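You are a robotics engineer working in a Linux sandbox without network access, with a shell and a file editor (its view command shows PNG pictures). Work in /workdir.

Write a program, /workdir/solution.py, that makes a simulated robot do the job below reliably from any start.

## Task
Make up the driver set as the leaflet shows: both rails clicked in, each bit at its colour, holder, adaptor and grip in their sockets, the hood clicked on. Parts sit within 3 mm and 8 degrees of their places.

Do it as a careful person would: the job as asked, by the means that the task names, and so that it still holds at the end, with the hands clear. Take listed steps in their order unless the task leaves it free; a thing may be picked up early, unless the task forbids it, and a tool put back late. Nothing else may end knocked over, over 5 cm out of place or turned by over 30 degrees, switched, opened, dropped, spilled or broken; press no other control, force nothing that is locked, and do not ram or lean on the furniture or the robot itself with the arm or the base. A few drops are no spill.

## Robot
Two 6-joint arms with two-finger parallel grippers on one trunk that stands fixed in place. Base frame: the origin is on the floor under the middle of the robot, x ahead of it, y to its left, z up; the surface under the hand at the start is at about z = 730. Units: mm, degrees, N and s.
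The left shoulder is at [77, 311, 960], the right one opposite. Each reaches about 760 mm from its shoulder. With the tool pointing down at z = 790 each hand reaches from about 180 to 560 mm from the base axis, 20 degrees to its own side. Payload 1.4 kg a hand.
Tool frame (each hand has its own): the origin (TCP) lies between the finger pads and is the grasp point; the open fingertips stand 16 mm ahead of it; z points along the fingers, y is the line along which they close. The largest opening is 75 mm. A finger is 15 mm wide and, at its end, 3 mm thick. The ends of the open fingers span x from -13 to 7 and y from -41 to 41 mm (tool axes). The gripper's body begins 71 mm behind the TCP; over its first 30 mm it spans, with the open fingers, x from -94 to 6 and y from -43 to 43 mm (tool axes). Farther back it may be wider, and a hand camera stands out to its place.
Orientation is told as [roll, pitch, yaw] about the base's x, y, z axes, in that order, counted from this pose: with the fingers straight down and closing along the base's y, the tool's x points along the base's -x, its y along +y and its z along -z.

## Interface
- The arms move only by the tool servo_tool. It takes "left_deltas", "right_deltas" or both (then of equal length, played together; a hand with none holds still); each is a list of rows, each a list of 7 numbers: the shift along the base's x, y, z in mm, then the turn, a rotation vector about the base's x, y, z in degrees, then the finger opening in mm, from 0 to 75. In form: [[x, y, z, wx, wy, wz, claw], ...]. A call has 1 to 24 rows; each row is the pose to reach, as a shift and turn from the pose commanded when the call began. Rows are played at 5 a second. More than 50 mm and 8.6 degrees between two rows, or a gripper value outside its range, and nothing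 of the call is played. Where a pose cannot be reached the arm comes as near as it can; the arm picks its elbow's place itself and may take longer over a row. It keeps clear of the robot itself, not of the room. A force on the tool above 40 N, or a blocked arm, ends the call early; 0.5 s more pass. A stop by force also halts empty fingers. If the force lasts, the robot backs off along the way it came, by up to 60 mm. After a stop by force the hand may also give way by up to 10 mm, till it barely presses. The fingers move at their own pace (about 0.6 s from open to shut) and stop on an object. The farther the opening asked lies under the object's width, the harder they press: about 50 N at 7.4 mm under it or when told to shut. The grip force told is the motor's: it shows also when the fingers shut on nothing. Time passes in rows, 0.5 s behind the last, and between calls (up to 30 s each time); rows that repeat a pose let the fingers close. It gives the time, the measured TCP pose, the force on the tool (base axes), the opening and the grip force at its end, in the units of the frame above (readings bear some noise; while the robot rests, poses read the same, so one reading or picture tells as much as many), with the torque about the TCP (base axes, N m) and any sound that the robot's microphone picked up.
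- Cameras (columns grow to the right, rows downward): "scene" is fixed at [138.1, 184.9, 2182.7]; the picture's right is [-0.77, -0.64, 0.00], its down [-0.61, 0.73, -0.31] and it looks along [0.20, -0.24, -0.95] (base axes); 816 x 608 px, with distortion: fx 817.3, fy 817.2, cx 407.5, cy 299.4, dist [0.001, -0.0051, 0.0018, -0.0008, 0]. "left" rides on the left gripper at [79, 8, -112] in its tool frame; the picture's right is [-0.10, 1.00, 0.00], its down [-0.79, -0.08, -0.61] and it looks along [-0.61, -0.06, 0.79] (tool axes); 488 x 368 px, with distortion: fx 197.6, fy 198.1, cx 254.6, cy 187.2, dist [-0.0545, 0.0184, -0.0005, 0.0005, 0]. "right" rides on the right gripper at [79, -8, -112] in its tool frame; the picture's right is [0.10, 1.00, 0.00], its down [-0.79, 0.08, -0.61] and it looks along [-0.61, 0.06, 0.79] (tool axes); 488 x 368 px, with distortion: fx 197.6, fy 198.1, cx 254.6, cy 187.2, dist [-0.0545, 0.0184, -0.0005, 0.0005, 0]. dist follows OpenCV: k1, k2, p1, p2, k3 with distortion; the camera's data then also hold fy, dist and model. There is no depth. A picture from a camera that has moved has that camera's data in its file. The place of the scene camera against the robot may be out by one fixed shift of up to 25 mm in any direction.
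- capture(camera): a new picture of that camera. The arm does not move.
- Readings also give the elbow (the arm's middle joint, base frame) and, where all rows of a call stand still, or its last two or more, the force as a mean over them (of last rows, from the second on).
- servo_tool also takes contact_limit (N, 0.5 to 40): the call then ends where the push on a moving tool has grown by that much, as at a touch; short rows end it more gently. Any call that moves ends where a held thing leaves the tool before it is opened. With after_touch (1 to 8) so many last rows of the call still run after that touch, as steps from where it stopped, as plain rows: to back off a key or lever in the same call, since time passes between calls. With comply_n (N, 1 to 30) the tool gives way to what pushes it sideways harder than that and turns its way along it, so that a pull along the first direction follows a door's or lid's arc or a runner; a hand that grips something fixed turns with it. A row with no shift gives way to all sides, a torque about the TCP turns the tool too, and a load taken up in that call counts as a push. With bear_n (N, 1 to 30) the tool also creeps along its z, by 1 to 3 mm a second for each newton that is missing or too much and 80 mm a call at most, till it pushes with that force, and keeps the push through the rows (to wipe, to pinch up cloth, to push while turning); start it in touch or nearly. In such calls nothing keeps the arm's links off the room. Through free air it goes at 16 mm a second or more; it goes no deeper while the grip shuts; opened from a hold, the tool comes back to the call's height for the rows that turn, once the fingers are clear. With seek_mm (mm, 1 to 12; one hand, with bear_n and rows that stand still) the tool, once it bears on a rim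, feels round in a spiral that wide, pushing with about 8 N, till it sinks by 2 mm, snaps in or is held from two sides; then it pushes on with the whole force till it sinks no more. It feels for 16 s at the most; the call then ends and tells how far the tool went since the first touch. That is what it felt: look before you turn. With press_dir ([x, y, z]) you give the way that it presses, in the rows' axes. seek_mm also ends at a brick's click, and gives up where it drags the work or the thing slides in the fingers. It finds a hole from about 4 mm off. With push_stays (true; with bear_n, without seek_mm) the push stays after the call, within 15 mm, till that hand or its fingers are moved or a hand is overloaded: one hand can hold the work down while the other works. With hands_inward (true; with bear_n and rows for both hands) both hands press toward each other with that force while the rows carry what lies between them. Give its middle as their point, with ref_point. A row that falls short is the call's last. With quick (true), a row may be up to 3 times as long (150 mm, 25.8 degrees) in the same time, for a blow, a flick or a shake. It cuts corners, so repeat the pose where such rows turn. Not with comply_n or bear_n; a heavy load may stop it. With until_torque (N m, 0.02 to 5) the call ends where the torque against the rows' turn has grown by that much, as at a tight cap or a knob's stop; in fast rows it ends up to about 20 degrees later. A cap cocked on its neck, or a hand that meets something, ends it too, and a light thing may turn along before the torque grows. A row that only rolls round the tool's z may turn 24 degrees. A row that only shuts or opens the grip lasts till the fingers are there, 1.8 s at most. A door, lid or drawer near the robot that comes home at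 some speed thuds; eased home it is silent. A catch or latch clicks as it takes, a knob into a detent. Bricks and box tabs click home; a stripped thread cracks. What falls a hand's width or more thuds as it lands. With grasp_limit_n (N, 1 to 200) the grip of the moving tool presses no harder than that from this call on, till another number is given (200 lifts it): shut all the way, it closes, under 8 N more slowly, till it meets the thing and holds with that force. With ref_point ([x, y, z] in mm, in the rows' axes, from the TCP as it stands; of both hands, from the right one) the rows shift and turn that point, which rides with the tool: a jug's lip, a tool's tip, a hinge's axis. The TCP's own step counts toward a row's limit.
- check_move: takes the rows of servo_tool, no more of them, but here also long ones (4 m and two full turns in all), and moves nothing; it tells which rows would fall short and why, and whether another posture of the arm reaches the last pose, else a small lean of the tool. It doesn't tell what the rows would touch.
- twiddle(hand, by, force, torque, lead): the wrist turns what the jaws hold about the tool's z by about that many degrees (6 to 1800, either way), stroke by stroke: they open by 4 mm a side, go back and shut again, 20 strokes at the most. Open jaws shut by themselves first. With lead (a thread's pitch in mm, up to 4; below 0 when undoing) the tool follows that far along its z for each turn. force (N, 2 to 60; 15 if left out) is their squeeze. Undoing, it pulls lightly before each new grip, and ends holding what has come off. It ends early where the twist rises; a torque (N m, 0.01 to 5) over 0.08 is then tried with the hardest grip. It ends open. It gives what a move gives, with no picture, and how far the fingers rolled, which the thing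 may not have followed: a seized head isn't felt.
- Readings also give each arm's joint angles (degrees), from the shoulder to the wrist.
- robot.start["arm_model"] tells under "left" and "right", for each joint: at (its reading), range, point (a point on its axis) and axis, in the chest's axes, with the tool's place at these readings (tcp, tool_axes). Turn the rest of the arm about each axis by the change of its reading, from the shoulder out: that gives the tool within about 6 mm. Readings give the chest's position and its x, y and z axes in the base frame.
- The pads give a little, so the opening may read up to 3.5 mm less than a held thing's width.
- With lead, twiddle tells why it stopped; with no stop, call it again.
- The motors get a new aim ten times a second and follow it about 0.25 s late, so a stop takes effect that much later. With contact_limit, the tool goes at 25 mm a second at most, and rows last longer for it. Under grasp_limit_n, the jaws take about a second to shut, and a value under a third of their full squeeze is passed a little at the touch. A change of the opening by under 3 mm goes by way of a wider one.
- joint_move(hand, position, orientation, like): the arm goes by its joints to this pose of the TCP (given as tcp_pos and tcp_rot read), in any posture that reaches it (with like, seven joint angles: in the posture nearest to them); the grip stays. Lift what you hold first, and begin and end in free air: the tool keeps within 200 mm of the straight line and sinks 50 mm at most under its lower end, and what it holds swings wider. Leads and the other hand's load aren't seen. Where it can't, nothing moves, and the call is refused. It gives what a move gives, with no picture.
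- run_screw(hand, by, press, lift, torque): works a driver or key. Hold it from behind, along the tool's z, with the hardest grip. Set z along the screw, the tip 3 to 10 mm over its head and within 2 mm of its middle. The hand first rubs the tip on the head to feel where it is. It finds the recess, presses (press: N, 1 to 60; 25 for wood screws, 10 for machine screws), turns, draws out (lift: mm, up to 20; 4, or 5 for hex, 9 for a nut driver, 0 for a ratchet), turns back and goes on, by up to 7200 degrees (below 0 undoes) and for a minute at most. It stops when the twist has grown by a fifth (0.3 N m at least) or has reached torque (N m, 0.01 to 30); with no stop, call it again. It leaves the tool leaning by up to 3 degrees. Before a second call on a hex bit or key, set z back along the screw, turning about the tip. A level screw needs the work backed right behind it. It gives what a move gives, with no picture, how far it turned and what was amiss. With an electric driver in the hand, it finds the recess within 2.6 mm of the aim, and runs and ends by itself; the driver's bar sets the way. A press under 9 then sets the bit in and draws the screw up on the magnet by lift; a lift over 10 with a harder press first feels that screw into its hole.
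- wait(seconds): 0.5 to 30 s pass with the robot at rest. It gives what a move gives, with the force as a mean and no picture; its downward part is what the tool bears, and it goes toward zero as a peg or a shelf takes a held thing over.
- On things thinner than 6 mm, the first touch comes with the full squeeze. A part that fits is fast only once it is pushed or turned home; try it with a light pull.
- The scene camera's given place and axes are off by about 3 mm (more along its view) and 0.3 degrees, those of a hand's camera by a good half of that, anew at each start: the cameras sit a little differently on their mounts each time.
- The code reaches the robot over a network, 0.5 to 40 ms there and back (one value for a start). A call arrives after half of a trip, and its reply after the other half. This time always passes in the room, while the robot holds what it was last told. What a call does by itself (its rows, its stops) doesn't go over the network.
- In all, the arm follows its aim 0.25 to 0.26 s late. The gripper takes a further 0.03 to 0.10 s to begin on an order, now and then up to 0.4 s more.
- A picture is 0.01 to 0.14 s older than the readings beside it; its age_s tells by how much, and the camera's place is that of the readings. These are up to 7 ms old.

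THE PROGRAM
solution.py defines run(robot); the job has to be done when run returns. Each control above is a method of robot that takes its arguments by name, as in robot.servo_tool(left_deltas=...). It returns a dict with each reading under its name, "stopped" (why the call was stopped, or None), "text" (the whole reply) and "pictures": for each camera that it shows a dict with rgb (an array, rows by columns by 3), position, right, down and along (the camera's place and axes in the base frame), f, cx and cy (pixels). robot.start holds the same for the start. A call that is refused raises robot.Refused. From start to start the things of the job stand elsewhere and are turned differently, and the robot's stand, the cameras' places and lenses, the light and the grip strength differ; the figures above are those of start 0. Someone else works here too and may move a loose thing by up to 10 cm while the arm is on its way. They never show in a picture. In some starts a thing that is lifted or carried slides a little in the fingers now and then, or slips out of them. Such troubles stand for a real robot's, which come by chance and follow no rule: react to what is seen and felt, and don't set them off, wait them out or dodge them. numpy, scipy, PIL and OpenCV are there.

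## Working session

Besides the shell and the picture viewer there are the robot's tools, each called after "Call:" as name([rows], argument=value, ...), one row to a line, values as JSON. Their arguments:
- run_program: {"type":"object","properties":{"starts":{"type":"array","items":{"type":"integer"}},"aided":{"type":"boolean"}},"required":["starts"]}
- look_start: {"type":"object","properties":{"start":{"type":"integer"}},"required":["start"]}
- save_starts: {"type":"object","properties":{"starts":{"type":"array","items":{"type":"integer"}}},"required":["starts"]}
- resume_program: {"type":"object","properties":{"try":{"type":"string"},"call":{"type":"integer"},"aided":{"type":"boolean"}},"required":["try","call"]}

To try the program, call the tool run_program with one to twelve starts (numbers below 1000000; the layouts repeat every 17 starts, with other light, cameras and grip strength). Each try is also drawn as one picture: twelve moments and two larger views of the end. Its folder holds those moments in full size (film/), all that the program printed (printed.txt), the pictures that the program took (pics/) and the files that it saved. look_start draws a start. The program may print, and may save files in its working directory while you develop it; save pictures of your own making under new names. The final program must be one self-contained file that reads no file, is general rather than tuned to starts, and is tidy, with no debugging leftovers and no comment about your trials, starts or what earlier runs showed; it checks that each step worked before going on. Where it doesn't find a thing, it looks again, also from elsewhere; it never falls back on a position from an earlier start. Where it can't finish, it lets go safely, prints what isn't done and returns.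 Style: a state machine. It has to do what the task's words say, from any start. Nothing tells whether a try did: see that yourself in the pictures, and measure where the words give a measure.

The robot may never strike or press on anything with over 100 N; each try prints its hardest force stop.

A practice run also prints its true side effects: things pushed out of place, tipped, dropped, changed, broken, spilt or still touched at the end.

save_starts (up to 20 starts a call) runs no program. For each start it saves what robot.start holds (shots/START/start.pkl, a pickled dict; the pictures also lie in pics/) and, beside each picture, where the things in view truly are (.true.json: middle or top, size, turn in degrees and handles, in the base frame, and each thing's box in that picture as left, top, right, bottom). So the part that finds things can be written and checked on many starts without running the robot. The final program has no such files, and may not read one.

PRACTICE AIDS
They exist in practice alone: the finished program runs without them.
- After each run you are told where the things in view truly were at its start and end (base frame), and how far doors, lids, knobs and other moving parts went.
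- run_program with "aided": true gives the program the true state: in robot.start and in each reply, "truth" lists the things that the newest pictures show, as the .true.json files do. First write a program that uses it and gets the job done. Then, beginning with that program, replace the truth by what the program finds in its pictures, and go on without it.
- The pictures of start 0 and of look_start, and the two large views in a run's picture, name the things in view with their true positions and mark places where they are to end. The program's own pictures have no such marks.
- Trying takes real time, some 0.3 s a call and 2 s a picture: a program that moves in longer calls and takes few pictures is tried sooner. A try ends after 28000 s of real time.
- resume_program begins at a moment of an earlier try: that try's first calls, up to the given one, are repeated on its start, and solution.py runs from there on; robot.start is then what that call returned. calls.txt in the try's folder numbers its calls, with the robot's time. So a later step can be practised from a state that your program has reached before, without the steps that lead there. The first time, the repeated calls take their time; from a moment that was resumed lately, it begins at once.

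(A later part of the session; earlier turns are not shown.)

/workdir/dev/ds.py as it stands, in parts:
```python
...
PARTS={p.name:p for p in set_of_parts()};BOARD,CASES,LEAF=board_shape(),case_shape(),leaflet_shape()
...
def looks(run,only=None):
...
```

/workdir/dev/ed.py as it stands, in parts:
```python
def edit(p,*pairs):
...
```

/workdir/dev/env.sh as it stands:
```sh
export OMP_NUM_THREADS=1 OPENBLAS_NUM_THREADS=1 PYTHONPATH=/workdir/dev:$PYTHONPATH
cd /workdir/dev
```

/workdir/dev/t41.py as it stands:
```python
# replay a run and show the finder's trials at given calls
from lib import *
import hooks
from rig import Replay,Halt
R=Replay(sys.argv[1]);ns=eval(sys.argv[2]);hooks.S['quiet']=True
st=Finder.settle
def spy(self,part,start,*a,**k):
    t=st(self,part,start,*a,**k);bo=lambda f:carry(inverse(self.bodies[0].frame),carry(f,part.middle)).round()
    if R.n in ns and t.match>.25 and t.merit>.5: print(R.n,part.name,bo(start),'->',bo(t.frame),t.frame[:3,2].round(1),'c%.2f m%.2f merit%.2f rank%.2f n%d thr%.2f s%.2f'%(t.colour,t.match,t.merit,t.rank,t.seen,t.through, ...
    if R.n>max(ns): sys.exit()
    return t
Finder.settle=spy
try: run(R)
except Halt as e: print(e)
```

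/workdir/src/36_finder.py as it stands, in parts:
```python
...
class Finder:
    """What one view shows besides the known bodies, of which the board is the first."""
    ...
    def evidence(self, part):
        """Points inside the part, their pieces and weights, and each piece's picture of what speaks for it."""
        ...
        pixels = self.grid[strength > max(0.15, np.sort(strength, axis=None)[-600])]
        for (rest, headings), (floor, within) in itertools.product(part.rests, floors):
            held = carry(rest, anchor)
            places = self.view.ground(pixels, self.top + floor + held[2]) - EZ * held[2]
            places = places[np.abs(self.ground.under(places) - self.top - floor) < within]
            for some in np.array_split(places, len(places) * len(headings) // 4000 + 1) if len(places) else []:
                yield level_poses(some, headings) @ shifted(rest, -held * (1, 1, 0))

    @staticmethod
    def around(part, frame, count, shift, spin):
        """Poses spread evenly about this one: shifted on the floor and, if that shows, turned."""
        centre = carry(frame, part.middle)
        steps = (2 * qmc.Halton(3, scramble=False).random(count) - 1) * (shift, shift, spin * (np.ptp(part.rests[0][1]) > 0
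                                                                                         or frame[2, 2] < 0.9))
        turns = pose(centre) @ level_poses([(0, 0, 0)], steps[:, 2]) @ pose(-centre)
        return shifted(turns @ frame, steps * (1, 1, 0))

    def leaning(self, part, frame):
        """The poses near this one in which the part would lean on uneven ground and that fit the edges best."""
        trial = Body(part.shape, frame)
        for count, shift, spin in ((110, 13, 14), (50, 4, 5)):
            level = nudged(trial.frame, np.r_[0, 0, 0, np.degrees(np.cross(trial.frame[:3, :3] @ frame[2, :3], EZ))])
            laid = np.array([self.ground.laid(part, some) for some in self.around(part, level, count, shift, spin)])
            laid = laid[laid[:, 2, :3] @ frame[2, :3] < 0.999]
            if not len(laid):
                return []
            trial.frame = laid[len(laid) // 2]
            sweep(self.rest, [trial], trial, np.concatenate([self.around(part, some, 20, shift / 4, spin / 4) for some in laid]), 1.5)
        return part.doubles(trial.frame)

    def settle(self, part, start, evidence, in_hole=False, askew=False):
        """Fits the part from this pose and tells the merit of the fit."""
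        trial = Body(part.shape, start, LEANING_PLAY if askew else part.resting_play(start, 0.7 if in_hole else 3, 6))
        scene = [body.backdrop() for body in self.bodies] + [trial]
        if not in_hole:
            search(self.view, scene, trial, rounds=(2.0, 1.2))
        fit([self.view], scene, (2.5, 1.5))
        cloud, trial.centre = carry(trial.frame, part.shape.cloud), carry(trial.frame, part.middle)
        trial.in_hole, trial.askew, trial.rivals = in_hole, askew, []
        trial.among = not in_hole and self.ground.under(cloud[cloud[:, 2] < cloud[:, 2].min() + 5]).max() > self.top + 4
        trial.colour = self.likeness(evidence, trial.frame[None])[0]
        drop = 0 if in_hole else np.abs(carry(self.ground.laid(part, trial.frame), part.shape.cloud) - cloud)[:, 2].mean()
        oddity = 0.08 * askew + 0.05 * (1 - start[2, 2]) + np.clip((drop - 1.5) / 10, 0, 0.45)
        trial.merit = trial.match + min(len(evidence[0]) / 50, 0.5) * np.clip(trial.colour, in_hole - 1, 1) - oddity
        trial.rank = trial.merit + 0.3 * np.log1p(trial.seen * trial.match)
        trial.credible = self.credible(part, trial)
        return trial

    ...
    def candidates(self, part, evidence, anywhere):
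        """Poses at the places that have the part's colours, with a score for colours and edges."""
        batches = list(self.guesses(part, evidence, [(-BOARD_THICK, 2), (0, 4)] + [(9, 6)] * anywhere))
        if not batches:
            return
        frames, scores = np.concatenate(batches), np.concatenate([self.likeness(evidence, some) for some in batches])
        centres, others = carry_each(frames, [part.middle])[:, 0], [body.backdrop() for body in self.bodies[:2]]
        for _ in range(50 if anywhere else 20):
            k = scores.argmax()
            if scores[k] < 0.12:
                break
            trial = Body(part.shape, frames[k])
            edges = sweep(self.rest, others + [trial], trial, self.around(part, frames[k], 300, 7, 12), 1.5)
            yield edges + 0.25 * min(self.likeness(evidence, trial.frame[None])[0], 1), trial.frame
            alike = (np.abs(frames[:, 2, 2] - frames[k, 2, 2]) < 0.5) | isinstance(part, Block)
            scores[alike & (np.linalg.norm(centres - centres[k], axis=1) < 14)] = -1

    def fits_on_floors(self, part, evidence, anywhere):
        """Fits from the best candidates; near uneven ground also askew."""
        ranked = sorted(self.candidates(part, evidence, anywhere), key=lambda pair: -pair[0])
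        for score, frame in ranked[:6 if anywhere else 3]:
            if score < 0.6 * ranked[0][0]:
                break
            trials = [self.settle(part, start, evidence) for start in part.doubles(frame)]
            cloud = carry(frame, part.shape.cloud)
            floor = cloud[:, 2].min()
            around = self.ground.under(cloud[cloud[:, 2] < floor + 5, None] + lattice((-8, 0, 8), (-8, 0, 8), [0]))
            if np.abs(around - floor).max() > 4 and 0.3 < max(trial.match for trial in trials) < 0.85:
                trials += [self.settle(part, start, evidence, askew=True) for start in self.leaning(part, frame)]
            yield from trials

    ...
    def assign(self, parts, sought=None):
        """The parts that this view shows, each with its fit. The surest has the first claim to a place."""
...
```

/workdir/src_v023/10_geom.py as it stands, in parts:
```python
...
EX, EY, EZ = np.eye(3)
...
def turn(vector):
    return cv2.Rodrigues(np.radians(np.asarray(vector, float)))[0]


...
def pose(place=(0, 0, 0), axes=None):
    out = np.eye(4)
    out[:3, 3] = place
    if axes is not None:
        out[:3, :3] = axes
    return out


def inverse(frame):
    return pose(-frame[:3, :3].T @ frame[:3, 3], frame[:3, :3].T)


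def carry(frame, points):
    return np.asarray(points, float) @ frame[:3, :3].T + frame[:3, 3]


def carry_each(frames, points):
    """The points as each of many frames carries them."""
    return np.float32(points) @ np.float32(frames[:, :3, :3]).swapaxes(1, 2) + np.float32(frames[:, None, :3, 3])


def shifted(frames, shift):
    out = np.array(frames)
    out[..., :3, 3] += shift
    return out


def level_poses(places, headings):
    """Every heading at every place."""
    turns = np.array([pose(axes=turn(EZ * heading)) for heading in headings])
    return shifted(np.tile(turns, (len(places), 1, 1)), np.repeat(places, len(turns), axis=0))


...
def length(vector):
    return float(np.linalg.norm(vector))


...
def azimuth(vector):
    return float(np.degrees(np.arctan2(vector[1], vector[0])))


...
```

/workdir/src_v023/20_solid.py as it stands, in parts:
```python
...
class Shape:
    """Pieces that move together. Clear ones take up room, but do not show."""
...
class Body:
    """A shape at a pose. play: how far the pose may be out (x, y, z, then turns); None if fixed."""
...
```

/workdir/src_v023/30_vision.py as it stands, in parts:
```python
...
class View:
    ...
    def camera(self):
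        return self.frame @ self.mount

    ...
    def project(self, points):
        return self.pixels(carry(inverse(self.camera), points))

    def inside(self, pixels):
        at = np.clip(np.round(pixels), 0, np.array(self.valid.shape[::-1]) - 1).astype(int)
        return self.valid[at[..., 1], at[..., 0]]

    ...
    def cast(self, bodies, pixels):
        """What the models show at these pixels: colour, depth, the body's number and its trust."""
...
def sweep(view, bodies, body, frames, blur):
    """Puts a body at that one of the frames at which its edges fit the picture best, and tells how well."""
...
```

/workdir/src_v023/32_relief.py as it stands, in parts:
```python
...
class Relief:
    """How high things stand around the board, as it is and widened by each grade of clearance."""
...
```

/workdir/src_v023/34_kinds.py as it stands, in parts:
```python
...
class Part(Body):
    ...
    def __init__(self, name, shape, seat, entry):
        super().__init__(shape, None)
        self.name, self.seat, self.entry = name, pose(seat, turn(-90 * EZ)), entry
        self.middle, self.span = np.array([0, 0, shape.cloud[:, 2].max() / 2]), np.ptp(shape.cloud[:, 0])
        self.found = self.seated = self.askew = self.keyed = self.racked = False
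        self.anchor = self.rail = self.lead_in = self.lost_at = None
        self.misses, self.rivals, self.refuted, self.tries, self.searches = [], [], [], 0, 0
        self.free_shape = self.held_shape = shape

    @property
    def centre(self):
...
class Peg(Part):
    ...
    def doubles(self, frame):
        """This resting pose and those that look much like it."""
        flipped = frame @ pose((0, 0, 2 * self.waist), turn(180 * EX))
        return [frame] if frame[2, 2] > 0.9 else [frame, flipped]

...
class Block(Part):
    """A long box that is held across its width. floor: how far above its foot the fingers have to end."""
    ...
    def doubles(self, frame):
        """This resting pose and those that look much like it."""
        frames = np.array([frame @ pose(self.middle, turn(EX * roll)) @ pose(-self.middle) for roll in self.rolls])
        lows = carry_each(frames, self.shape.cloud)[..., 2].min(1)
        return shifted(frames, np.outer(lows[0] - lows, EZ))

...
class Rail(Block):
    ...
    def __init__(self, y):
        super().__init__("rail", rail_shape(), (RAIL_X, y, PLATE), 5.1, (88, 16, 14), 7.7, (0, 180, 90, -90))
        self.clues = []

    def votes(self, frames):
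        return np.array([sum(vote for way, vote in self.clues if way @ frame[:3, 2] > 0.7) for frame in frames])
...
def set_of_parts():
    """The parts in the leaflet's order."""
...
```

View /workdir/v/a.png

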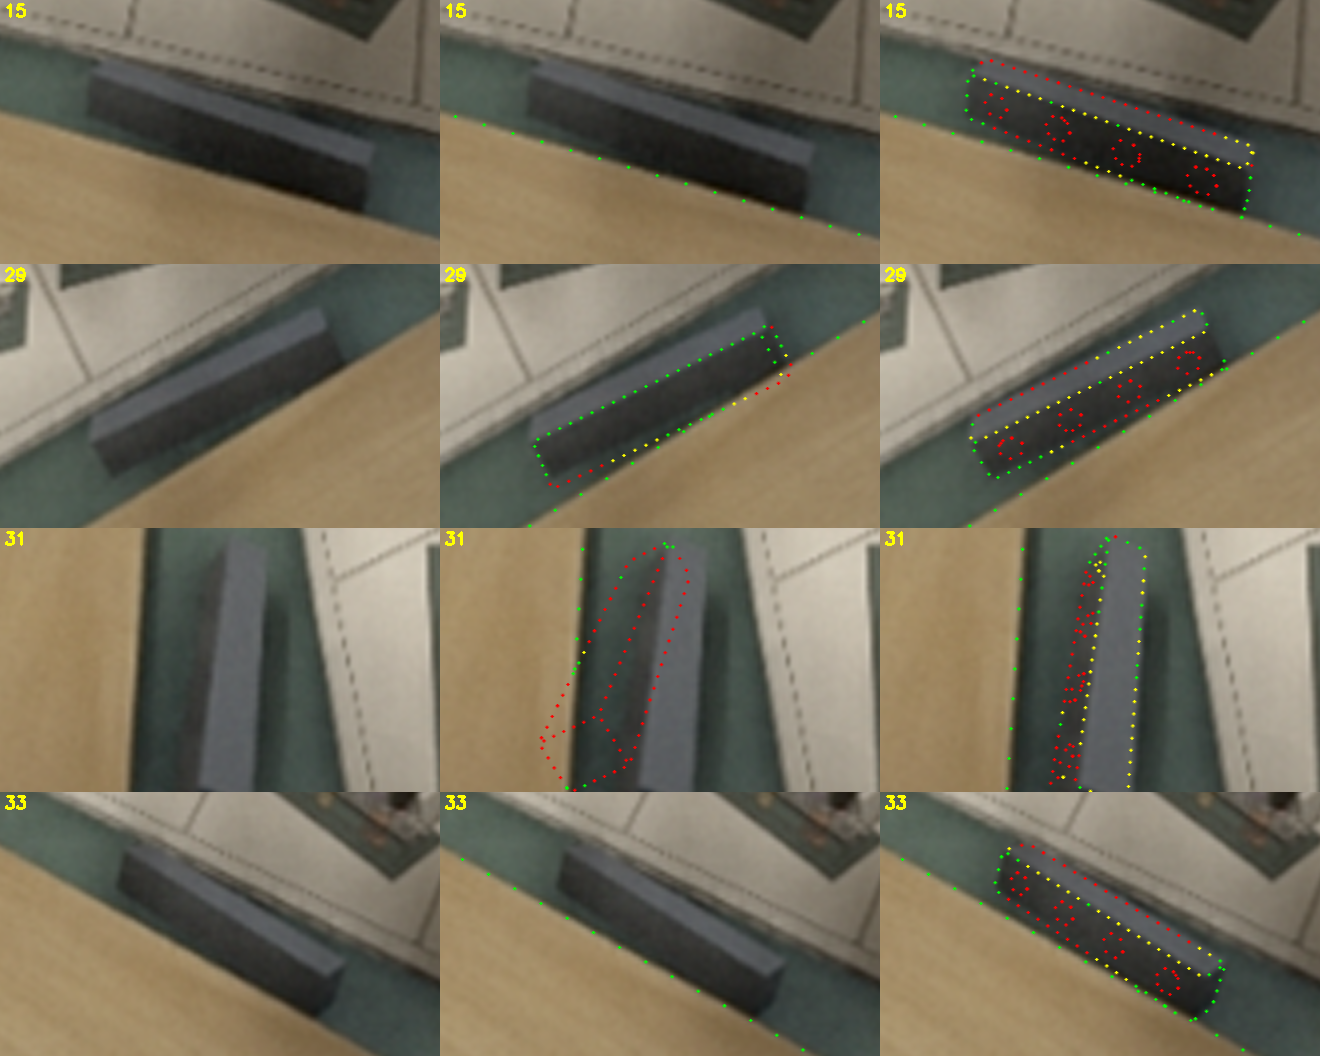

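```bash
. /workdir/dev/env.sh; python3 t41.py 023_start14 '[31]' 2>&1 | tail -12 | cut -c1-140; for r in 021_start12 022_start8 022_start31 022_start15 021_start8 021_start15 021_start14; do echo == $r; grep -A14 -E "pick (left|right) l-?[0-9]+ t-?(1[0-9]|2[0-9]|3[0-9])" /workdir/runs/$r/out.txt | grep -E "pick|floor|shut|SETBACK|found rail" | head -14 | cut -c1-110; done; python3 ds.py 023_start12 '[40,42,59]' 1.3 3
```

```text
31 rail [202.  24.  -3.] -> [210.  19.  -3.] [-0.  0.  1.] c0.40 m0.35 merit0.55 rank1.69 n126 thr0.00 s1.00   False
== 021_start12
37   pick left l20 t-29 False [7.0]
40 found rail [169.1 84.1 7.0] [0.00 0.00 1.00] 1.00 0.89 False False
49   shut 14.80 [-3.0 -0.00 30.3]
== 022_start8
23   pick right l28 t15 False [40.8]
25 found rail [135.2 -37.6 6.9] [0.00 0.00 1.00] 1.35 0.85 False False
34   floor -3.69 [0.60 -0.20 8.6]
35   floor -0.21 [3.9 2.8 9.9]
38   shut 15.20 [4.1 0.00 19.1]
114   pick right l35 t-29 False [18.8]
116 found rail [202.9 59.2 -2.0] [-0.00 -1.00 0.00] 0.56 0.75 False False
123   floor -3.23 [0.40 0.40 6.4]
124   floor -0.20 [-3.9 -1.5 7.0]
127   shut 13.00 [-12.5 7.0 22.3]
== 022_start31
37   pick right l34 t-38 False [9.3]
39 found rail [208.5 16.8 -1.8] [-0.00 1.00 0.00] 0.44 0.73 False False
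51   floor -4.21 [-9.7 -1.8 9.1]
52   floor 0.18 [-5.8 -1.30 9.0]
55   shut 12.90 [-25.1 7.0 30.0]
== 022_start15
53   pick right l15 t38 False [52.9]
56 found rail [192.2 -26.2 4.1] [0.09 0.35 0.93] 0.38 0.74 True False
56   pick right l13 t37 False [53.4]
58 found rail [192.3 -26.2 4.6] [0.09 0.33 0.94] 0.26 0.80 True False
81   pick right l20 t32 False [29.1]
83 found rail [209.3 -22.7 -1.9] [-0.00 1.00 0.00] 0.39 0.84 False False
93   floor -4.11 [-4.6 -0.40 8.2]
94   floor -0.19 [-6.5 -2.5 7.6]
97   shut 13.20 [-0.02 -7.0 12.3]
== 021_start8
27   pick right l34 t-30 False [18.1]
32 found rail [202.8 59.5 -2.0] [0.00 1.00 -0.00] 0.65 0.77 False False
32   pick right l34 t-30 False [23.2]
34 found rail [202.8 59.0 -2.0] [-0.00 1.00 0.00] 0.64 0.68 False False
42   shut 13.00 [-9.2 -7.0 29.5]
58   pick right l22 t-17 False [125.5]
66   shut 13.00 [3.2 -7.0 20.8]
== 021_start15
29   pick right l15 t34 False [52.9]
32 found rail [192.6 -26.6 4.0] [-0.09 -0.34 0.94] 0.37 0.77 True False
45   shut 0.00 [20.7 -7.0 13.4]
45 SETBACK the jaws are empty
49   pick right l20 t29 False [22.6]
51 found rail [208.6 -23.4 -1.9] [-0.00 1.00 -0.00] 0.39 0.81 False False
56   shut 13.20 [9.7 -7.0 15.3]
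== 021_start14
26   pick right l35 t-39 False [11.1]
29 found rail [205.0 19.5 -2.1] [0.00 1.00 -0.00] 0.50 0.70 False False
55   shut 0.00 [0.35 -0.00 12.3]
```

View /workdir/v/a.png

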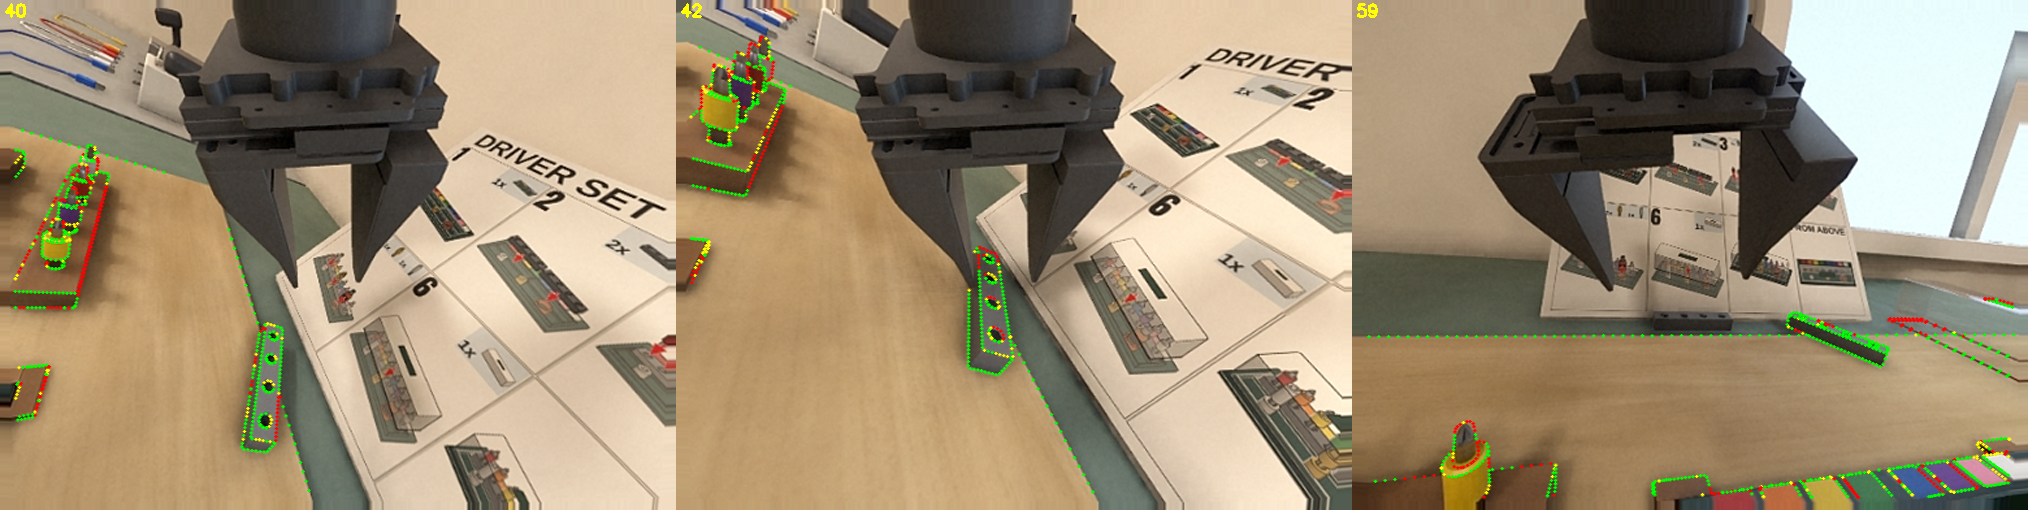

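```bash
. /workdir/dev/env.sh; cat > t53.py <<'E'
# far-rail regression: fresh search in every look before the first grasp of it
from ds import *
SETS={'023_start14':(13,50),'022_start14':(13,45),'022_start31':(13,40),'022_start8':(13,117),'021_start8':(13,35),'021_start14':(13,30),'021_start15':(13,33),'022_start15':(13,59),'023_start12':(58,70)}
def far_truth(run,T,B):
    c=[x for x in T if x[0]=='rail' and carry(inverse(B[0].frame),x[1][:3,3])[0]>178];return c[0]
def cases(runs):
  for run in runs:
    a,b=SETS[run]
    for s,v,B,K,T in looks(run,range(a,b)):
        if not s['placed']: continue
        t=far_truth(run,T,B);p=PARTS['rail'];c=carry(t[1],p.middle);px=v.project(carry(t[1],p.shape.cloud))
        if length(c-v.camera[:3,3])>295 or v.inside(px).mean()<.9: continue
        if (v.cast(B+[k for k in K if k.on_hand],px[None])[2]>=3).mean()>.25: continue
        K=[k for k,q in zip(K,s['parts']) if not(q[0]=='rail' and length(q[1][:3,3]-c)<45 and not q[2])]
        yield run,s,v,B,K,t,c
if __name__=='__main__':
  runs=list(SETS)[int(sys.argv[1])::2];out=[];t0=time.time();n=0
  for run,s,v,B,K,t,c in cases(runs):
    Ks=[]
    for k in K:
        q=Block('x',k.shape,(0,0,0),0,(1,1,1),0);q.frame,q.on_hand,q.used=k.frame,k.on_hand,k.used;Ks.append(q)
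    F=Finder(v,B+Ks,Relief(B[0],B[:3]));P=set_of_parts()[:2];got=[x for p,x in F.assign(P,P[0]) if length(x.centre-c)<45];n+=1
    out.append((run[1:3]+'/'+run[9:],s['n'],'-' if not got else '%d%s/%d'%(length(got[0].centre-c),'A'*got[0].askew,100*got[0].match)))
  for r in dict.fromkeys(o[0] for o in out): print(r,' '.join('%d:%s'%o[1:] for o in out if o[0]==r))
  print('%.1f s'%((time.time()-t0)/n))
E
cat > both.sh <<'E'
python3 $1 0 > /tmp/o0.txt 2>&1 & python3 $1 1 > /tmp/o1.txt 2>&1; wait; cat /tmp/o0.txt /tmp/o1.txt
E
bash both.sh t53.py
```

```text
23/14 15:14A/70 25:19A/69 27:1/78 29:1/67 31:- 33:16A/75 35:16A/74 37:1/79 39:10A/62 41:16A/73 43:17A/76 45:1/77 47:1/67 49:15A/80
22/31 25:1/58 27:1/77 29:- 31:- 33:16A/80 35:20A/71 37:0/88 39:-
21/8 27:1/73 32:0/76 34:0/68
21/15 15:9A/60 17:1A/80 27:10A/70 29:- 32:1A/80
23/12 61:- 63:1/88 66:1/73 68:2A/92
5.8 s
22/14 15:1/57 25:16A/74 27:1/76 29:1/65 31:- 33:19A/83 35:15A/78 37:1/75 39:14A/80 41:5/76 43:-
22/8 27:16A/98 75:0/78 110:19A/82 112:0/87 114:0/72 116:-
21/14 15:16A/69 26:8/76 29:-
22/15 15:10A/63 17:6A/75 51:10A/67 53:1A/73 56:1A/76 58:1A/79
6.6 s
```

```bash
. /workdir/dev/env.sh; cat > t54.py <<'E'
from t53 import *
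want=eval(sys.argv[1])
for run,s,v,B,K,t,c in cases(list(dict.fromkeys(w[0] for w in want))):
    if (run,s['n']) not in want: continue
    Ks=[]
    for k in K:
        q=Block('x',k.shape,(0,0,0),0,(1,1,1),0);q.frame,q.on_hand,q.used=k.frame,k.on_hand,k.used;Ks.append(q)
    F=Finder(v,B+Ks,Relief(B[0],B[:3]));p=set_of_parts()[0];ev=F.evidence(p);bo=lambda f:carry(inverse(B[0].frame),carry(f,p.middle)).round()
    print('==',run,s['n'],'cam',carry(inverse(B[0].frame),v.camera[:3,3]).round(),'true',bo(t[1]))
    R=sorted(F.candidates(p,ev,True),key=lambda x:-x[0]);print('  cands',*['%d:%.2f%s'%(k,sc,bo(f)) for k,(sc,f) in enumerate(R) if k<2 or length(carry(f,p.middle)-c)<30][:6])
    for f in p.doubles(t[1]):
        x=F.settle(p,f,ev);print('  from truth',bo(x.frame),x.frame[:3,2].round(1),'c%.2f m%.2f merit%.2f rank%.2f n%d thr%.2f s%.2f'%(x.colour,x.match,x.merit,x.rank,x.seen,x.through,x.sight),x.credible)
E
python3 t54.py "[('023_start14',31),('022_start31',29),('022_start31',39),('022_start8',116),('023_start12',61),('022_start14',41)]"
```

```text
== 023_start14 31 cam [ 107. -137.  173.] true [208.  17.  -2.]
  cands 0:0.30[ 38. -21.   8.] 1:0.26[202. -10.  -2.] 6:0.10[183.   6.  -3.]
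  from truth [209.  17.  -2.] [-1.   0.2 -0. ] c0.40 m0.70 merit0.85 rank2.18 n121 thr0.00 s1.00 True
  from truth [209.  17.  -2.] [ 1.  -0.2 -0. ] c0.37 m0.76 merit0.90 rank2.16 n84 thr0.00 s1.00 True
  from truth [209.  19.  -3.] [ 0. -0. -1.] c0.37 m0.55 merit0.63 rank1.79 n84 thr0.00 s1.00 False
  from truth [210.  19.  -3.] [-0.  0.  1.] c0.37 m0.35 merit0.53 rank1.67 n125 thr0.00 s1.00 False
== 022_start31 29 cam [-37.  -1. 156.] true [208.  17.  -2.]
  cands 0:0.65[208.  23.  -2.] 1:0.58[187.  16.   8.] 2:0.39[206.  17.  -3.] 3:0.38[214.  37.  -2.] 4:0.35[187.   3.   7.] 5:0.34[203.   2.  -3.]
  from truth [209.  17.  -2.] [-1.   0.2  0. ] c0.79 m0.42 merit0.77 rank1.92 n110 thr0.00 s1.00 False
  from truth [209.  17.  -2.] [ 1.  -0.2 -0. ] c0.76 m0.64 merit0.97 rank2.13 n73 thr0.00 s1.00 True
  from truth [213.  18.  -3.] [ 0.  0. -1.] c0.63 m0.41 merit0.62 rank1.64 n71 thr0.00 s1.00 False
  from truth [202.  17.  -3.] [0. 0. 1.] c1.03 m0.27 merit0.77 rank1.79 n104 thr0.00 s1.00 False
== 022_start31 39 cam [ 143. -144.  161.] true [208.  17.  -2.]
  cands 0:0.24[22. 56. 16.] 1:0.24[183.   2.  -2.] 7:0.20[189.  24.  -2.] 8:0.19[186.  10.   8.] 9:0.19[186.  34.  -2.] 15:0.07[220.  37.  -2.]
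  from truth [209.  17.  -2.] [-1.   0.1  0. ] c0.47 m0.72 merit0.90 rank2.27 n129 thr0.00 s1.00 True
  from truth [209.  17.  -2.] [ 1.  -0.1  0. ] c0.43 m0.74 merit0.91 rank2.17 n90 thr0.00 s1.00 True
  from truth [209.  19.  -3.] [-0.  0. -1.] c0.43 m0.52 merit0.64 rank1.80 n90 thr0.00 s1.00 False
  from truth [209.  19.  -3.] [-0.  0.  1.] c0.43 m0.34 merit0.55 rank1.71 n137 thr0.00 s1.00 False
== 022_start8 116 cam [173. -95. 160.] true [203.  59.  -2.]
  cands 0:0.30[306. 174.  -3.] 1:0.26[201.  29.  -2.] 2:0.26[184.  48.  -2.] 4:0.21[184.  80.  -2.] 5:0.20[195.  36.  -2.] 9:0.18[183.  74.  -2.]
  from truth [203.  59.  -2.] [-1.  0.  0.] c0.57 m0.73 merit0.96 rank2.36 n143 thr0.00 s1.00 True
  from truth [203.  59.  -2.] [ 1. -0. -0.] c0.56 m0.74 merit0.98 rank2.27 n98 thr0.00 s1.00 True
  from truth [204.  61.  -3.] [-0.  0. -1.] c0.60 m0.52 merit0.72 rank1.91 n102 thr0.00 s1.00 False
  from truth [204.  61.  -3.] [-0.  0.  1.] c0.56 m0.34 merit0.62 rank1.80 n153 thr0.00 s1.00 False
== 023_start12 61 cam [176. 219. 164.] true [214.  50.  -3.]
  cands 0:0.40[ 39. -27.   8.] 1:0.37[217.   9.  -3.] 2:0.30[233.  36.  -2.] 3:0.26[234.  50.  -2.] 12:0.15[233.  57.  -2.] 15:0.13[190.  48.  -2.]
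  from truth [215.  52.  -3.] [0. 0. 1.] c0.38 m0.76 merit0.95 rank2.35 n141 thr0.00 s1.00 True
  from truth [221.  52.  -3.] [ 0. -0. -1.] c0.45 m0.45 merit0.58 rank1.71 n93 thr0.00 s1.00 False
  from truth [214.  53.  -2.] [-1.  0.  0.] c0.45 m0.65 merit0.83 rank2.17 n133 thr0.00 s1.00 True
  from truth [214.  52.  -2.] [ 1. -0.  0.] c0.45 m0.58 merit0.76 rank1.95 n92 thr0.00 s1.00 True
== 022_start14 41 cam [ 87. -62. 179.] true [208.  17.  -2.]
  cands 0:0.59[201.  16.  -2.] 1:0.40[239.   6.  -2.] 12:0.20[184.   6.  -3.] 14:0.16[206.  38.  -3.]
  from truth [202.  17.  -2.] [-1.   0.2 -0. ] c0.25 m0.57 merit0.65 rank2.01 n163 thr0.00 s1.00 False
  from truth [202.  17.  -2.] [ 1.  -0.2 -0. ] c0.26 m0.76 merit0.84 rank2.19 n115 thr0.00 s1.00 True
  from truth [202.  17.  -3.] [ 0.  0. -1.] c0.27 m0.48 merit0.52 rank1.72 n115 thr0.00 s1.00 False
  from truth [202.  17.  -3.] [-0. -0.  1.] c0.32 m0.29 merit0.45 rank1.63 n170 thr0.00 s1.00 False
```

```bash
. /workdir/dev/env.sh; python3 - <<'E'
from ed import edit
edit('36_finder.py',(("    @staticmethod\n    def around(","    def leaning("),'''    @staticmethod
    def around(part, frame, count, shift, spin):
        """Poses spread evenly about this one: shifted on the floor, along and across, and turned if that shows."""
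        centre, shows = carry(frame, part.middle), np.ptp(part.rests[0][1]) > 0 or frame[2, 2] < 0.9
        steps = (2 * qmc.Halton(3, scramble=False).random(count) - 1) * (*np.broadcast_to(shift, 2), spin * shows)
        turns = pose(centre) @ level_poses([(0, 0, 0)], steps[:, 2]) @ pose(-centre)
        return shifted(turns @ frame, steps * (1, 1, 0) @ turn(EZ * azimuth(frame[:, 0])).T)

'''),
(("            trial = Body(part.shape, frames[k])\n","            yield edges"),'''            trial = Body(part.shape, frames[k])
            for count, shift, spin in part.sweeps:
                edges = sweep(self.rest, others + [trial], trial, self.around(part, trial.frame, count, shift, spin), 1.5)
'''),
(("        for score, frame in ranked[:6 if anywhere else 3]:","            trials = [self.settle(part, start"),'''        centres = carry_each(np.reshape([frame for _, frame in ranked], (-1, 4, 4)), [part.middle])
        twins = np.tril(np.linalg.norm(centres - centres[:, 0], axis=2) < 4, -1).any(1)
        for score, frame in list(itertools.compress(ranked, ~twins))[:6 if anywhere else 3]:
            if score < 0.6 * ranked[0][0]:
                break
'''))
edit('34_kinds.py',("        self.free_shape = self.held_shape = shape\n","        self.free_shape = self.held_shape = shape\n        self.sweeps = [(300, 7, 12)]        # how its edges are sought near its colours: poses, shift, turn\n"),
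("        self.clues = []\n\n    def votes","        self.clues, self.sweeps = [], [(1800, (34, 17), 14), (150, 3, 4)]\n\n    def votes"))
E
bash both.sh t53.py
```

```text
23/14 15:17A/69 25:15A/75 27:1/78 29:15A/70 31:0/69 33:18A/77 35:12A/82 37:1/79 39:1/66 41:1/56 43:16A/84 45:1/77 47:12A/58 49:15A/75
22/31 25:24A/80 27:0/77 29:- 31:- 33:17A/74 35:15A/82 37:0/88 39:-
21/8 27:1/73 32:0/76 34:0/67
21/15 15:- 17:7A/79 27:11A/59 29:2A/80 32:0A/79
23/12 61:1/75 63:1/90 66:1/75 68:1/73
7.5 s
22/14 15:14A/74 25:19A/72 27:1/75 29:11A/68 31:0/83 33:15A/76 35:1/57 37:1/75 39:11A/64 41:5/77 43:-
22/8 27:- 75:0/78 110:0/73 112:0/79 114:0/72 116:0/74
21/14 15:12A/79 26:8/76 29:-
22/15 15:2A/82 17:0A/82 51:9A/75 53:- 56:1A/76 58:1A/79
7.7 s
```

```bash
. /workdir/dev/env.sh; cat > t55.py <<'E'
from t53 import *
runs=list(SETS)[int(sys.argv[1])::2]
for run,s,v,B,K,t,c in cases(runs):
    Ks=[]
    for k in K:
        q=Block('x',k.shape,(0,0,0),0,(1,1,1),0);q.frame,q.on_hand,q.used=k.frame,k.on_hand,k.used;Ks.append(q)
    F=Finder(v,B+Ks,Relief(B[0],B[:3]));p=set_of_parts()[0];ev=F.evidence(p)
    TR=[x for x in F.fits_on_floors(p,ev,True) if length(x.centre-c)<40]
    leaning='15'==run[-2:]
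    starts=[f for fl in ((1,-1) if leaning else (1,)) for f in p.doubles(t[1] if fl>0 else t[1]@pose(p.middle,turn(EZ*180))@pose(-p.middle))]
    good=[x for x in TR+[F.settle(p,f,ev,askew=leaning) for f in starts] if length(x.centre-c)<4]
    bad=[x for x in TR if length(x.centre-c)>=6]
    def ex(x):
        px=v.project(carry(x.frame,p.shape.cloud));lo,hi=np.maximum(px.min(0)-8,0).astype(int),np.minimum(px.max(0)+8,np.array(v.valid.shape[::-1])-1).astype(int)
        g=np.stack(np.meshgrid(np.arange(lo[0],hi[0]),np.arange(lo[1],hi[1])),-1).astype(float)
        m=v.cast(B+[x],g)[2]==len(B);sp=ev[3][0][lo[1]:hi[1],lo[0]:hi[0]]
        ring=(cv2.dilate(np.uint8(m),np.ones((9,9)))>0)&~(cv2.dilate(np.uint8(m),np.ones((3,3)))>0)
        return '%s%s r%.2f m%.2f n%3d c%.2f A%4d S%4d ring%.2f'%('A' if x.askew else ' ',' ' if x.credible else 'x',x.rank,x.match,x.seen,x.colour,m.sum(),sp[m].sum(),sp[ring].clip(0).mean())
    b=lambda L:ex(max(L,key=lambda x:x.rank)) if L else '-'
    print(run[1:3]+'/'+run[9:],'%3d'%s['n'],b(good),'*' if any(length(x.centre-c)<4 for x in TR) else ' ','|',b(bad))
E
bash both.sh t55.py
```

```text
23/14  15  x r2.04 m0.40 n130 c1.03 A1252 S1170 ring0.30 * | A  r2.18 m0.69 n 89 c1.13 A1152 S 994 ring0.27
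23/14  25    r2.12 m0.57 n 75 c0.94 A1029 S 881 ring0.25 * | A  r2.29 m0.75 n 76 c1.00 A 851 S 773 ring0.30
23/14  27    r2.38 m0.79 n 77 c0.82 A1045 S 820 ring0.34 * | Ax r2.10 m0.57 n122 c1.12 A 959 S 852 ring0.19
23/14  29    r2.23 m0.67 n 74 c0.86 A1053 S 869 ring0.21   | A  r2.06 m0.71 n 58 c1.12 A 848 S 774 ring0.24
23/14  31    r2.18 m0.70 n121 c0.40 A1229 S 514 ring0.12 * |  x r1.55 m0.27 n139 c0.38 A1516 S 354 ring0.11
23/14  33    r2.07 m0.58 n 72 c0.83 A 965 S 790 ring0.22 * | A  r2.32 m0.77 n 75 c1.04 A 805 S 756 ring0.20
23/14  35    r2.15 m0.59 n 75 c0.92 A1016 S 852 ring0.24 * | A  r2.34 m0.82 n 65 c1.02 A 834 S 762 ring0.26
23/14  37    r2.41 m0.80 n 75 c0.85 A1022 S 809 ring0.33 * | A  r1.98 m0.79 n 77 c0.90 A1093 S 869 ring0.26
23/14  39    r2.19 m0.66 n 74 c0.80 A1042 S 845 ring0.20 * | A  r2.14 m0.71 n 78 c0.85 A1114 S 897 ring0.17
23/14  41    r2.11 m0.56 n 72 c0.97 A 945 S 816 ring0.23 * | A  r2.01 m0.74 n101 c1.17 A 798 S 778 ring0.16
23/14  43    r2.11 m0.57 n 74 c0.93 A1011 S 856 ring0.23 * | A  r2.47 m0.85 n 89 c1.07 A 828 S 737 ring0.23
23/14  45    r2.37 m0.77 n 76 c0.83 A1025 S 795 ring0.32 * | Ax r2.00 m0.54 n119 c1.12 A 915 S 808 ring0.20
23/14  47    r2.21 m0.67 n 74 c0.81 A1050 S 844 ring0.20   |  x r1.98 m0.46 n 79 c0.97 A1127 S 877 ring0.12
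23/14  49    r2.11 m0.58 n 72 c0.90 A 940 S 765 ring0.21 * | A  r2.48 m0.76 n102 c1.14 A 797 S 725 ring0.16
22/31  25    r2.09 m0.59 n 74 c0.81 A1007 S 772 ring0.18 * | A  r2.27 m0.77 n 76 c0.90 A 849 S 704 ring0.20
22/31  27    r2.31 m0.77 n 77 c0.72 A1047 S 746 ring0.24 * | Ax r1.83 m0.79 n 77 c0.79 A1106 S 799 ring0.19
22/31  29    r2.13 m0.64 n 73 c0.76 A1025 S 761 ring0.19   | Ax r2.05 m0.47 n119 c0.96 A1063 S 792 ring0.11
22/31  31    r2.28 m0.90 n 94 c0.20 A1519 S 373 ring0.09   | -
22/31  33    r2.01 m0.57 n 73 c0.75 A 971 S 686 ring0.18 * | A  r2.31 m0.74 n100 c0.91 A 810 S 626 ring0.15
22/31  35    r2.07 m0.59 n 74 c0.77 A 993 S 781 ring0.18 * | A  r2.31 m0.83 n 61 c0.97 A 817 S 703 ring0.19
22/31  37    r2.29 m0.88 n 85 c0.32 A1304 S 490 ring0.15 * | Ax r1.81 m0.87 n 87 c0.34 A1370 S 518 ring0.15
22/31  39    r2.27 m0.72 n129 c0.47 A1328 S 537 ring0.13   |  x r1.81 m0.48 n169 c0.12 A2202 S 246 ring0.12
21/8  27    r2.20 m0.73 n 87 c0.53 A1345 S 832 ring0.30 * |  x r1.67 m0.67 n 91 c0.52 A1476 S 876 ring0.30
21/8  32    r2.46 m0.77 n146 c0.64 A1670 S 885 ring0.13 * | -
21/8  34    r2.33 m0.68 n144 c0.64 A1573 S 812 ring0.14 * | -
21/15  15 A  r2.36 m0.77 n153 c0.48 A1677 S 795 ring0.12   | -
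21/15  17 A  r2.57 m0.80 n111 c1.21 A1049 S1052 ring0.27   | A  r2.21 m0.79 n116 c1.25 A1036 S1069 ring0.25
21/15  27 A  r2.26 m0.81 n115 c0.56 A2368 S1037 ring0.08   | A  r2.14 m0.59 n172 c0.47 A2143 S 848 ring0.12
21/15  29 A  r2.38 m0.80 n153 c0.44 A1808 S 681 ring0.13 * | Ax r1.96 m0.67 n152 c0.43 A1807 S 716 ring0.12
21/15  32 A  r2.39 m0.79 n183 c0.37 A2524 S 898 ring0.16 * | Ax r1.80 m0.71 n124 c0.29 A2573 S 886 ring0.16
23/12  61    r2.35 m0.76 n140 c0.38 A1469 S 672 ring0.40 * |  x r1.99 m0.57 n118 c0.39 A1126 S 320 ring0.37
23/12  63    r2.78 m0.90 n111 c1.22 A1034 S1292 ring0.20 * |    r2.41 m0.64 n107 c1.04 A 985 S1017 ring0.32
23/12  66    r2.59 m0.75 n113 c1.15 A1068 S1294 ring0.19 * | A  r2.38 m0.68 n117 c0.96 A1185 S1014 ring0.20
23/12  68    r2.56 m0.73 n112 c1.18 A1049 S1278 ring0.20 * | A  r2.43 m0.73 n109 c1.00 A1065 S1010 ring0.31
22/14  15  x r1.87 m0.40 n 85 c1.19 A1249 S1149 ring0.32   | A  r2.20 m0.75 n 87 c1.18 A1124 S1023 ring0.26
22/14  25    r2.13 m0.58 n 75 c0.94 A1015 S 866 ring0.23 * | A  r2.25 m0.72 n 68 c1.00 A 955 S 731 ring0.23
22/14  27    r2.35 m0.76 n 77 c0.82 A1041 S 814 ring0.33 * | A  r1.93 m0.59 n 80 c1.08 A1006 S 880 ring0.18
22/14  29    r2.21 m0.67 n 75 c0.81 A1026 S 829 ring0.22   | A  r2.00 m0.69 n 76 c0.80 A1022 S 826 ring0.23
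22/14  31    r2.23 m0.83 n 84 c0.34 A1260 S 525 ring0.13 * |  x r1.71 m0.76 n 89 c0.34 A1391 S 518 ring0.12
22/14  33    r2.08 m0.57 n 72 c0.88 A 962 S 781 ring0.19 * | A  r2.33 m0.77 n 73 c1.06 A 892 S 745 ring0.15
22/14  35    r2.12 m0.57 n 74 c0.94 A 992 S 840 ring0.22 * | A  r2.02 m0.61 n 57 c1.02 A 900 S 688 ring0.20
22/14  37    r2.38 m0.76 n 74 c0.91 A1002 S 837 ring0.32 * | A  r2.06 m0.77 n 75 c0.96 A1032 S 866 ring0.29
22/14  39    r2.18 m0.65 n 73 c0.83 A1015 S 808 ring0.20   | A  r2.19 m0.64 n 80 c1.03 A1007 S 827 ring0.15
22/14  41 -   | Ax r1.79 m0.72 n115 c0.33 A2250 S 768 ring0.13
22/14  43    r2.36 m0.74 n163 c0.46 A2090 S 775 ring0.08   |  x r1.40 m0.54 n101 c0.31 A1828 S 370 ring0.09
22/8  27    r2.05 m0.67 n 79 c0.47 A5965 S2543 ring0.35   | Ax r1.74 m0.57 n 60 c0.82 A5297 S2643 ring0.01
22/8  75    r2.42 m0.78 n138 c0.57 A2944 S1718 ring0.42 * | Ax r2.03 m0.45 n202 c0.80 A2697 S1968 ring0.18
22/8 110    r2.24 m0.73 n 69 c0.76 A 930 S 671 ring0.20 * | A  r2.05 m0.67 n101 c1.24 A 790 S 766 ring0.12
22/8 112    r2.58 m0.86 n 87 c0.96 A1389 S1293 ring0.05 * | A  r2.41 m0.86 n 67 c1.15 A1156 S1150 ring0.20
22/8 114    r2.10 m0.73 n 86 c0.34 A1319 S 569 ring0.22 * |  x r1.69 m0.26 n127 c0.73 A1361 S 710 ring0.07
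22/8 116    r2.38 m0.75 n141 c0.57 A1541 S 740 ring0.15 * | Ax r1.47 m0.34 n144 c0.38 A1741 S 792 ring0.28
21/14  15    r2.15 m0.54 n 87 c1.14 A1254 S1219 ring0.30 * | A  r2.29 m0.79 n 62 c1.14 A 958 S1009 ring0.27
21/14  26 -   |    r2.24 m0.76 n116 c0.38 A2140 S 810 ring0.13
21/14  29    r2.31 m0.69 n172 c0.48 A2173 S 876 ring0.07   |  x r1.52 m0.57 n126 c0.35 A2332 S 426 ring0.11
22/15  15 A  r2.44 m0.80 n155 c0.54 A1701 S 823 ring0.11   | -
22/15  17 A  r2.60 m0.83 n111 c1.13 A1044 S 988 ring0.27 * | A  r2.26 m0.77 n114 c1.18 A1094 S1017 ring0.24
22/15  51 A  r2.18 m0.68 n 85 c1.16 A1524 S1487 ring0.26   | A  r2.27 m0.75 n 74 c1.20 A1354 S1461 ring0.22
22/15  53 A  r2.28 m0.80 n144 c0.28 A1731 S 503 ring0.15   | Ax r1.88 m0.70 n150 c0.28 A1770 S 541 ring0.12
22/15  56 A  r2.39 m0.76 n184 c0.44 A2604 S1021 ring0.15 * | A  r2.12 m0.60 n172 c0.42 A3129 S 717 ring0.17
22/15  58 A  r2.36 m0.81 n184 c0.28 A2554 S 848 ring0.16 * | Ax r1.92 m0.50 n172 c0.39 A3160 S 541 ring0.15
```

```bash
. /workdir/dev/env.sh; python3 - <<'E'
from ed import edit
edit('36_finder.py',("            trial = Body(part.shape, frames[k])\n","            trial = Body(part.outline, frames[k])\n"),
("        trial = Body(part.shape, frame)\n        for count","        trial = Body(part.outline, frame)\n        for count"),
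("trial.rank = trial.merit + 0.3 * np.log1p(trial.seen * trial.match)","trial.rank = trial.merit + 0.3 * np.log1p(trial.seen * trial.match) - 0.3 * askew"))
edit('34_kinds.py',("self.free_shape = self.held_shape = shape\n","self.free_shape = self.held_shape = self.outline = shape\n"),
("(150, 3, 4)]\n","(150, 3, 4)]\n        self.outline = Shape(self.shape.pieces[:1])\n"))
E
bash both.sh t53.py
```

```text
23/14 15:1/60 25:12A/83 27:1/78 29:1/68 31:0/69 33:1/58 35:1/59 37:1/79 39:1/66 41:1/55 43:16A/84 45:1/77 47:1/66 49:17A/79
22/31 25:1/60 27:0/77 29:1/62 31:1/88 33:17A/74 35:1/59 37:0/88 39:-
21/8 27:1/73 32:0/76 34:0/67
21/15 15:- 17:3A/78 27:7A/59 29:- 32:1A/78
23/12 61:1/76 63:1/91 66:1/62 68:1/73
6.8 s
22/14 15:1/57 25:1/58 27:1/76 29:1/66 31:0/83 33:15A/76 35:1/57 37:1/75 39:1/66 41:5/76 43:1/71
22/8 27:4/62 75:0/78 110:0/72 112:1/88 114:0/73 116:0/74
21/14 15:1/55 26:8/76 29:-
22/15 15:2A/82 17:9A/77 51:- 53:- 56:1A/76 58:1A/80
7.1 s
```

```bash
. /workdir/dev/env.sh; cat > t54.py <<'E'
from t53 import *
want=eval(sys.argv[1])
for run,s,v,B,K,t,c in cases(list(dict.fromkeys(w[0] for w in want))):
    if (run,s['n']) not in want: continue
    Ks=[]
    for k in K:
        q=Block('x',k.shape,(0,0,0),0,(1,1,1),0);q.frame,q.on_hand,q.used=k.frame,k.on_hand,k.used;Ks.append(q)
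    F=Finder(v,B+Ks,Relief(B[0],B[:3]));p=set_of_parts()[0];ev=F.evidence(p);bo=lambda f:carry(inverse(B[0].frame),carry(f,p.middle)).round()
    print('==',run,s['n'],'cam',carry(inverse(B[0].frame),v.camera[:3,3]).round(),'true',bo(t[1]),t[2]['yaw'])
    R=sorted(F.candidates(p,ev,True),key=lambda x:-x[0]);print('  cands',*['%d:%.2f%s%d'%(k,sc,bo(f),azimuth(f[:,0])) for k,(sc,f) in enumerate(R) if k<2 or length(carry(f,p.middle)-c)<40][:6])
    for x in sorted([x for x in F.fits_on_floors(p,ev,True) if length(x.centre-c)<40],key=lambda x:-x.rank)[:3]:
        print('  ',bo(x.frame),x.frame[2,:3].round(1),'c%.2f m%.2f merit%.2f rank%.2f n%d thr%.2f s%.2f'%(x.colour,x.match,x.merit,x.rank,x.seen,x.through,x.sight),'A'*x.askew,x.credible)
E
python3 t54.py "[('021_start15',15),('021_start15',29),('022_start15',51),('022_start15',53),('022_start31',39),('021_start14',29)]"
```

```text
== 021_start15 15 cam [ -8. -11. 158.] true [193. -27.   3.] 104.0
  cands 0:0.77[173.  65.   7.]48 1:0.75[170.  65.   8.]-130 7:0.45[190. -26.   7.]-86 10:0.44[203. -65.  -2.]-89 13:0.42[187. -24.   8.]97 19:0.39[202. -39.  -2.]-87
== 021_start15 29 cam [  83. -133.  183.] true [193. -27.   3.] 104.0
  cands 0:0.44[189. -25.  -3.]-78 1:0.42[-27.  42.  17.]91 2:0.39[184. -25.   8.]-90 4:0.36[188. -23.  -2.]-82 7:0.28[190.   1.  -2.]-91 9:0.26[190. -60.  -2.]-92
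   [186. -26.   8.] [ 0.  1. -0.] c0.47 m0.37 merit0.42 rank1.62 n148 thr0.00 s1.00  False
   [198. -26.  -3.] [ 0. -0.  1.] c0.37 m0.30 merit0.48 rank1.61 n143 thr0.00 s1.00  False
   [189. -30.   8.] [-0.  -0.4  0.9] c0.43 m0.66 merit0.47 rank1.56 n152 thr0.00 s1.00 A False
== 022_start15 51 cam [  7. -74. 127.] true [193. -27.   3.] 104.0
  cands 0:0.60[182. -31.   8.]91 1:0.59[182. -32.   8.]91 2:0.59[182. -21.   8.]91 3:0.58[199. -14.  -2.]94 4:0.57[203. -43.  -2.]94 5:0.56[183. -56.   8.]-89
   [202. -34.  -2.] [0. 1. 0.] c1.06 m0.47 merit0.92 rank2.07 n95 thr0.00 s1.00  False
   [184. -28.   6.] [-0.1 -0.5 -0.8] c1.20 m0.75 merit1.06 rank1.97 n74 thr0.00 s1.00 A True
   [186. -28.   5.] [-0.1  0.5  0.9] c1.20 m0.73 merit1.05 rank1.94 n72 thr0.00 s1.00 A True
== 022_start15 53 cam [  68. -111.  180.] true [193. -27.   3.] 104.0
  cands 0:0.40[184. -28.   8.]-90 1:0.25[198. -26.  -2.]100 2:0.19[200. -36.  -2.]-77
   [194. -27.  -3.] [ 0. -0. -1.] c0.37 m0.43 merit0.52 rank1.65 n96 thr0.00 s1.00  False
   [189. -30.   7.] [ 0.  -0.5  0.9] c0.28 m0.71 merit0.49 rank1.59 n149 thr0.04 s1.00 A False
   [193. -27.  -2.] [ 0.  1. -0.] c0.36 m0.37 merit0.50 rank1.58 n97 thr0.00 s1.00  False
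== 022_start31 39 cam [ 143. -144.  161.] true [208.  17.  -2.] -99.0
  cands 0:0.45[22. 49. 16.]89 1:0.33[14. 80. 16.]-3 3:0.27[201.  -3.  -2.]71 9:0.17[190.  42.   8.]89 10:0.12[190.  46.  -2.]92
   [205.  -5.  -2.] [-0. -1.  0.] c0.32 m0.42 merit0.54 rank1.79 n154 thr0.00 s1.00  False
   [205.  -3.  -2.] [-0.  1.  0.] c0.30 m0.41 merit0.51 rank1.65 n108 thr0.00 s1.00  False
   [208.  11.  -3.] [-0.  0. -1.] c0.47 m0.39 merit0.52 rank1.61 n96 thr0.00 s1.00  False
== 021_start14 29 cam [ 134. -108.  167.] true [208.  17.  -2.] -99.0
  cands 0:0.53[282.  39.  17.]74 1:0.50[275.  10.  16.]-105 3:0.43[183.  33.  -2.]86 4:0.41[182.  11.  -2.]-92 5:0.39[183.  29.  -2.]-93 6:0.35[184.  -1.   8.]-89
   [184.  10.  -2.] [0. 1. 0.] c0.33 m0.56 merit0.22 rank1.50 n123 thr0.00 s1.00  False
   [184.  30.  -2.] [-0.  1. -0.] c0.30 m0.58 merit0.23 rank1.46 n102 thr0.00 s1.00  False
   [184.  34.  -2.] [-0. -1.  0.] c0.32 m0.58 merit0.24 rank1.46 n99 thr0.00 s1.00  False
```

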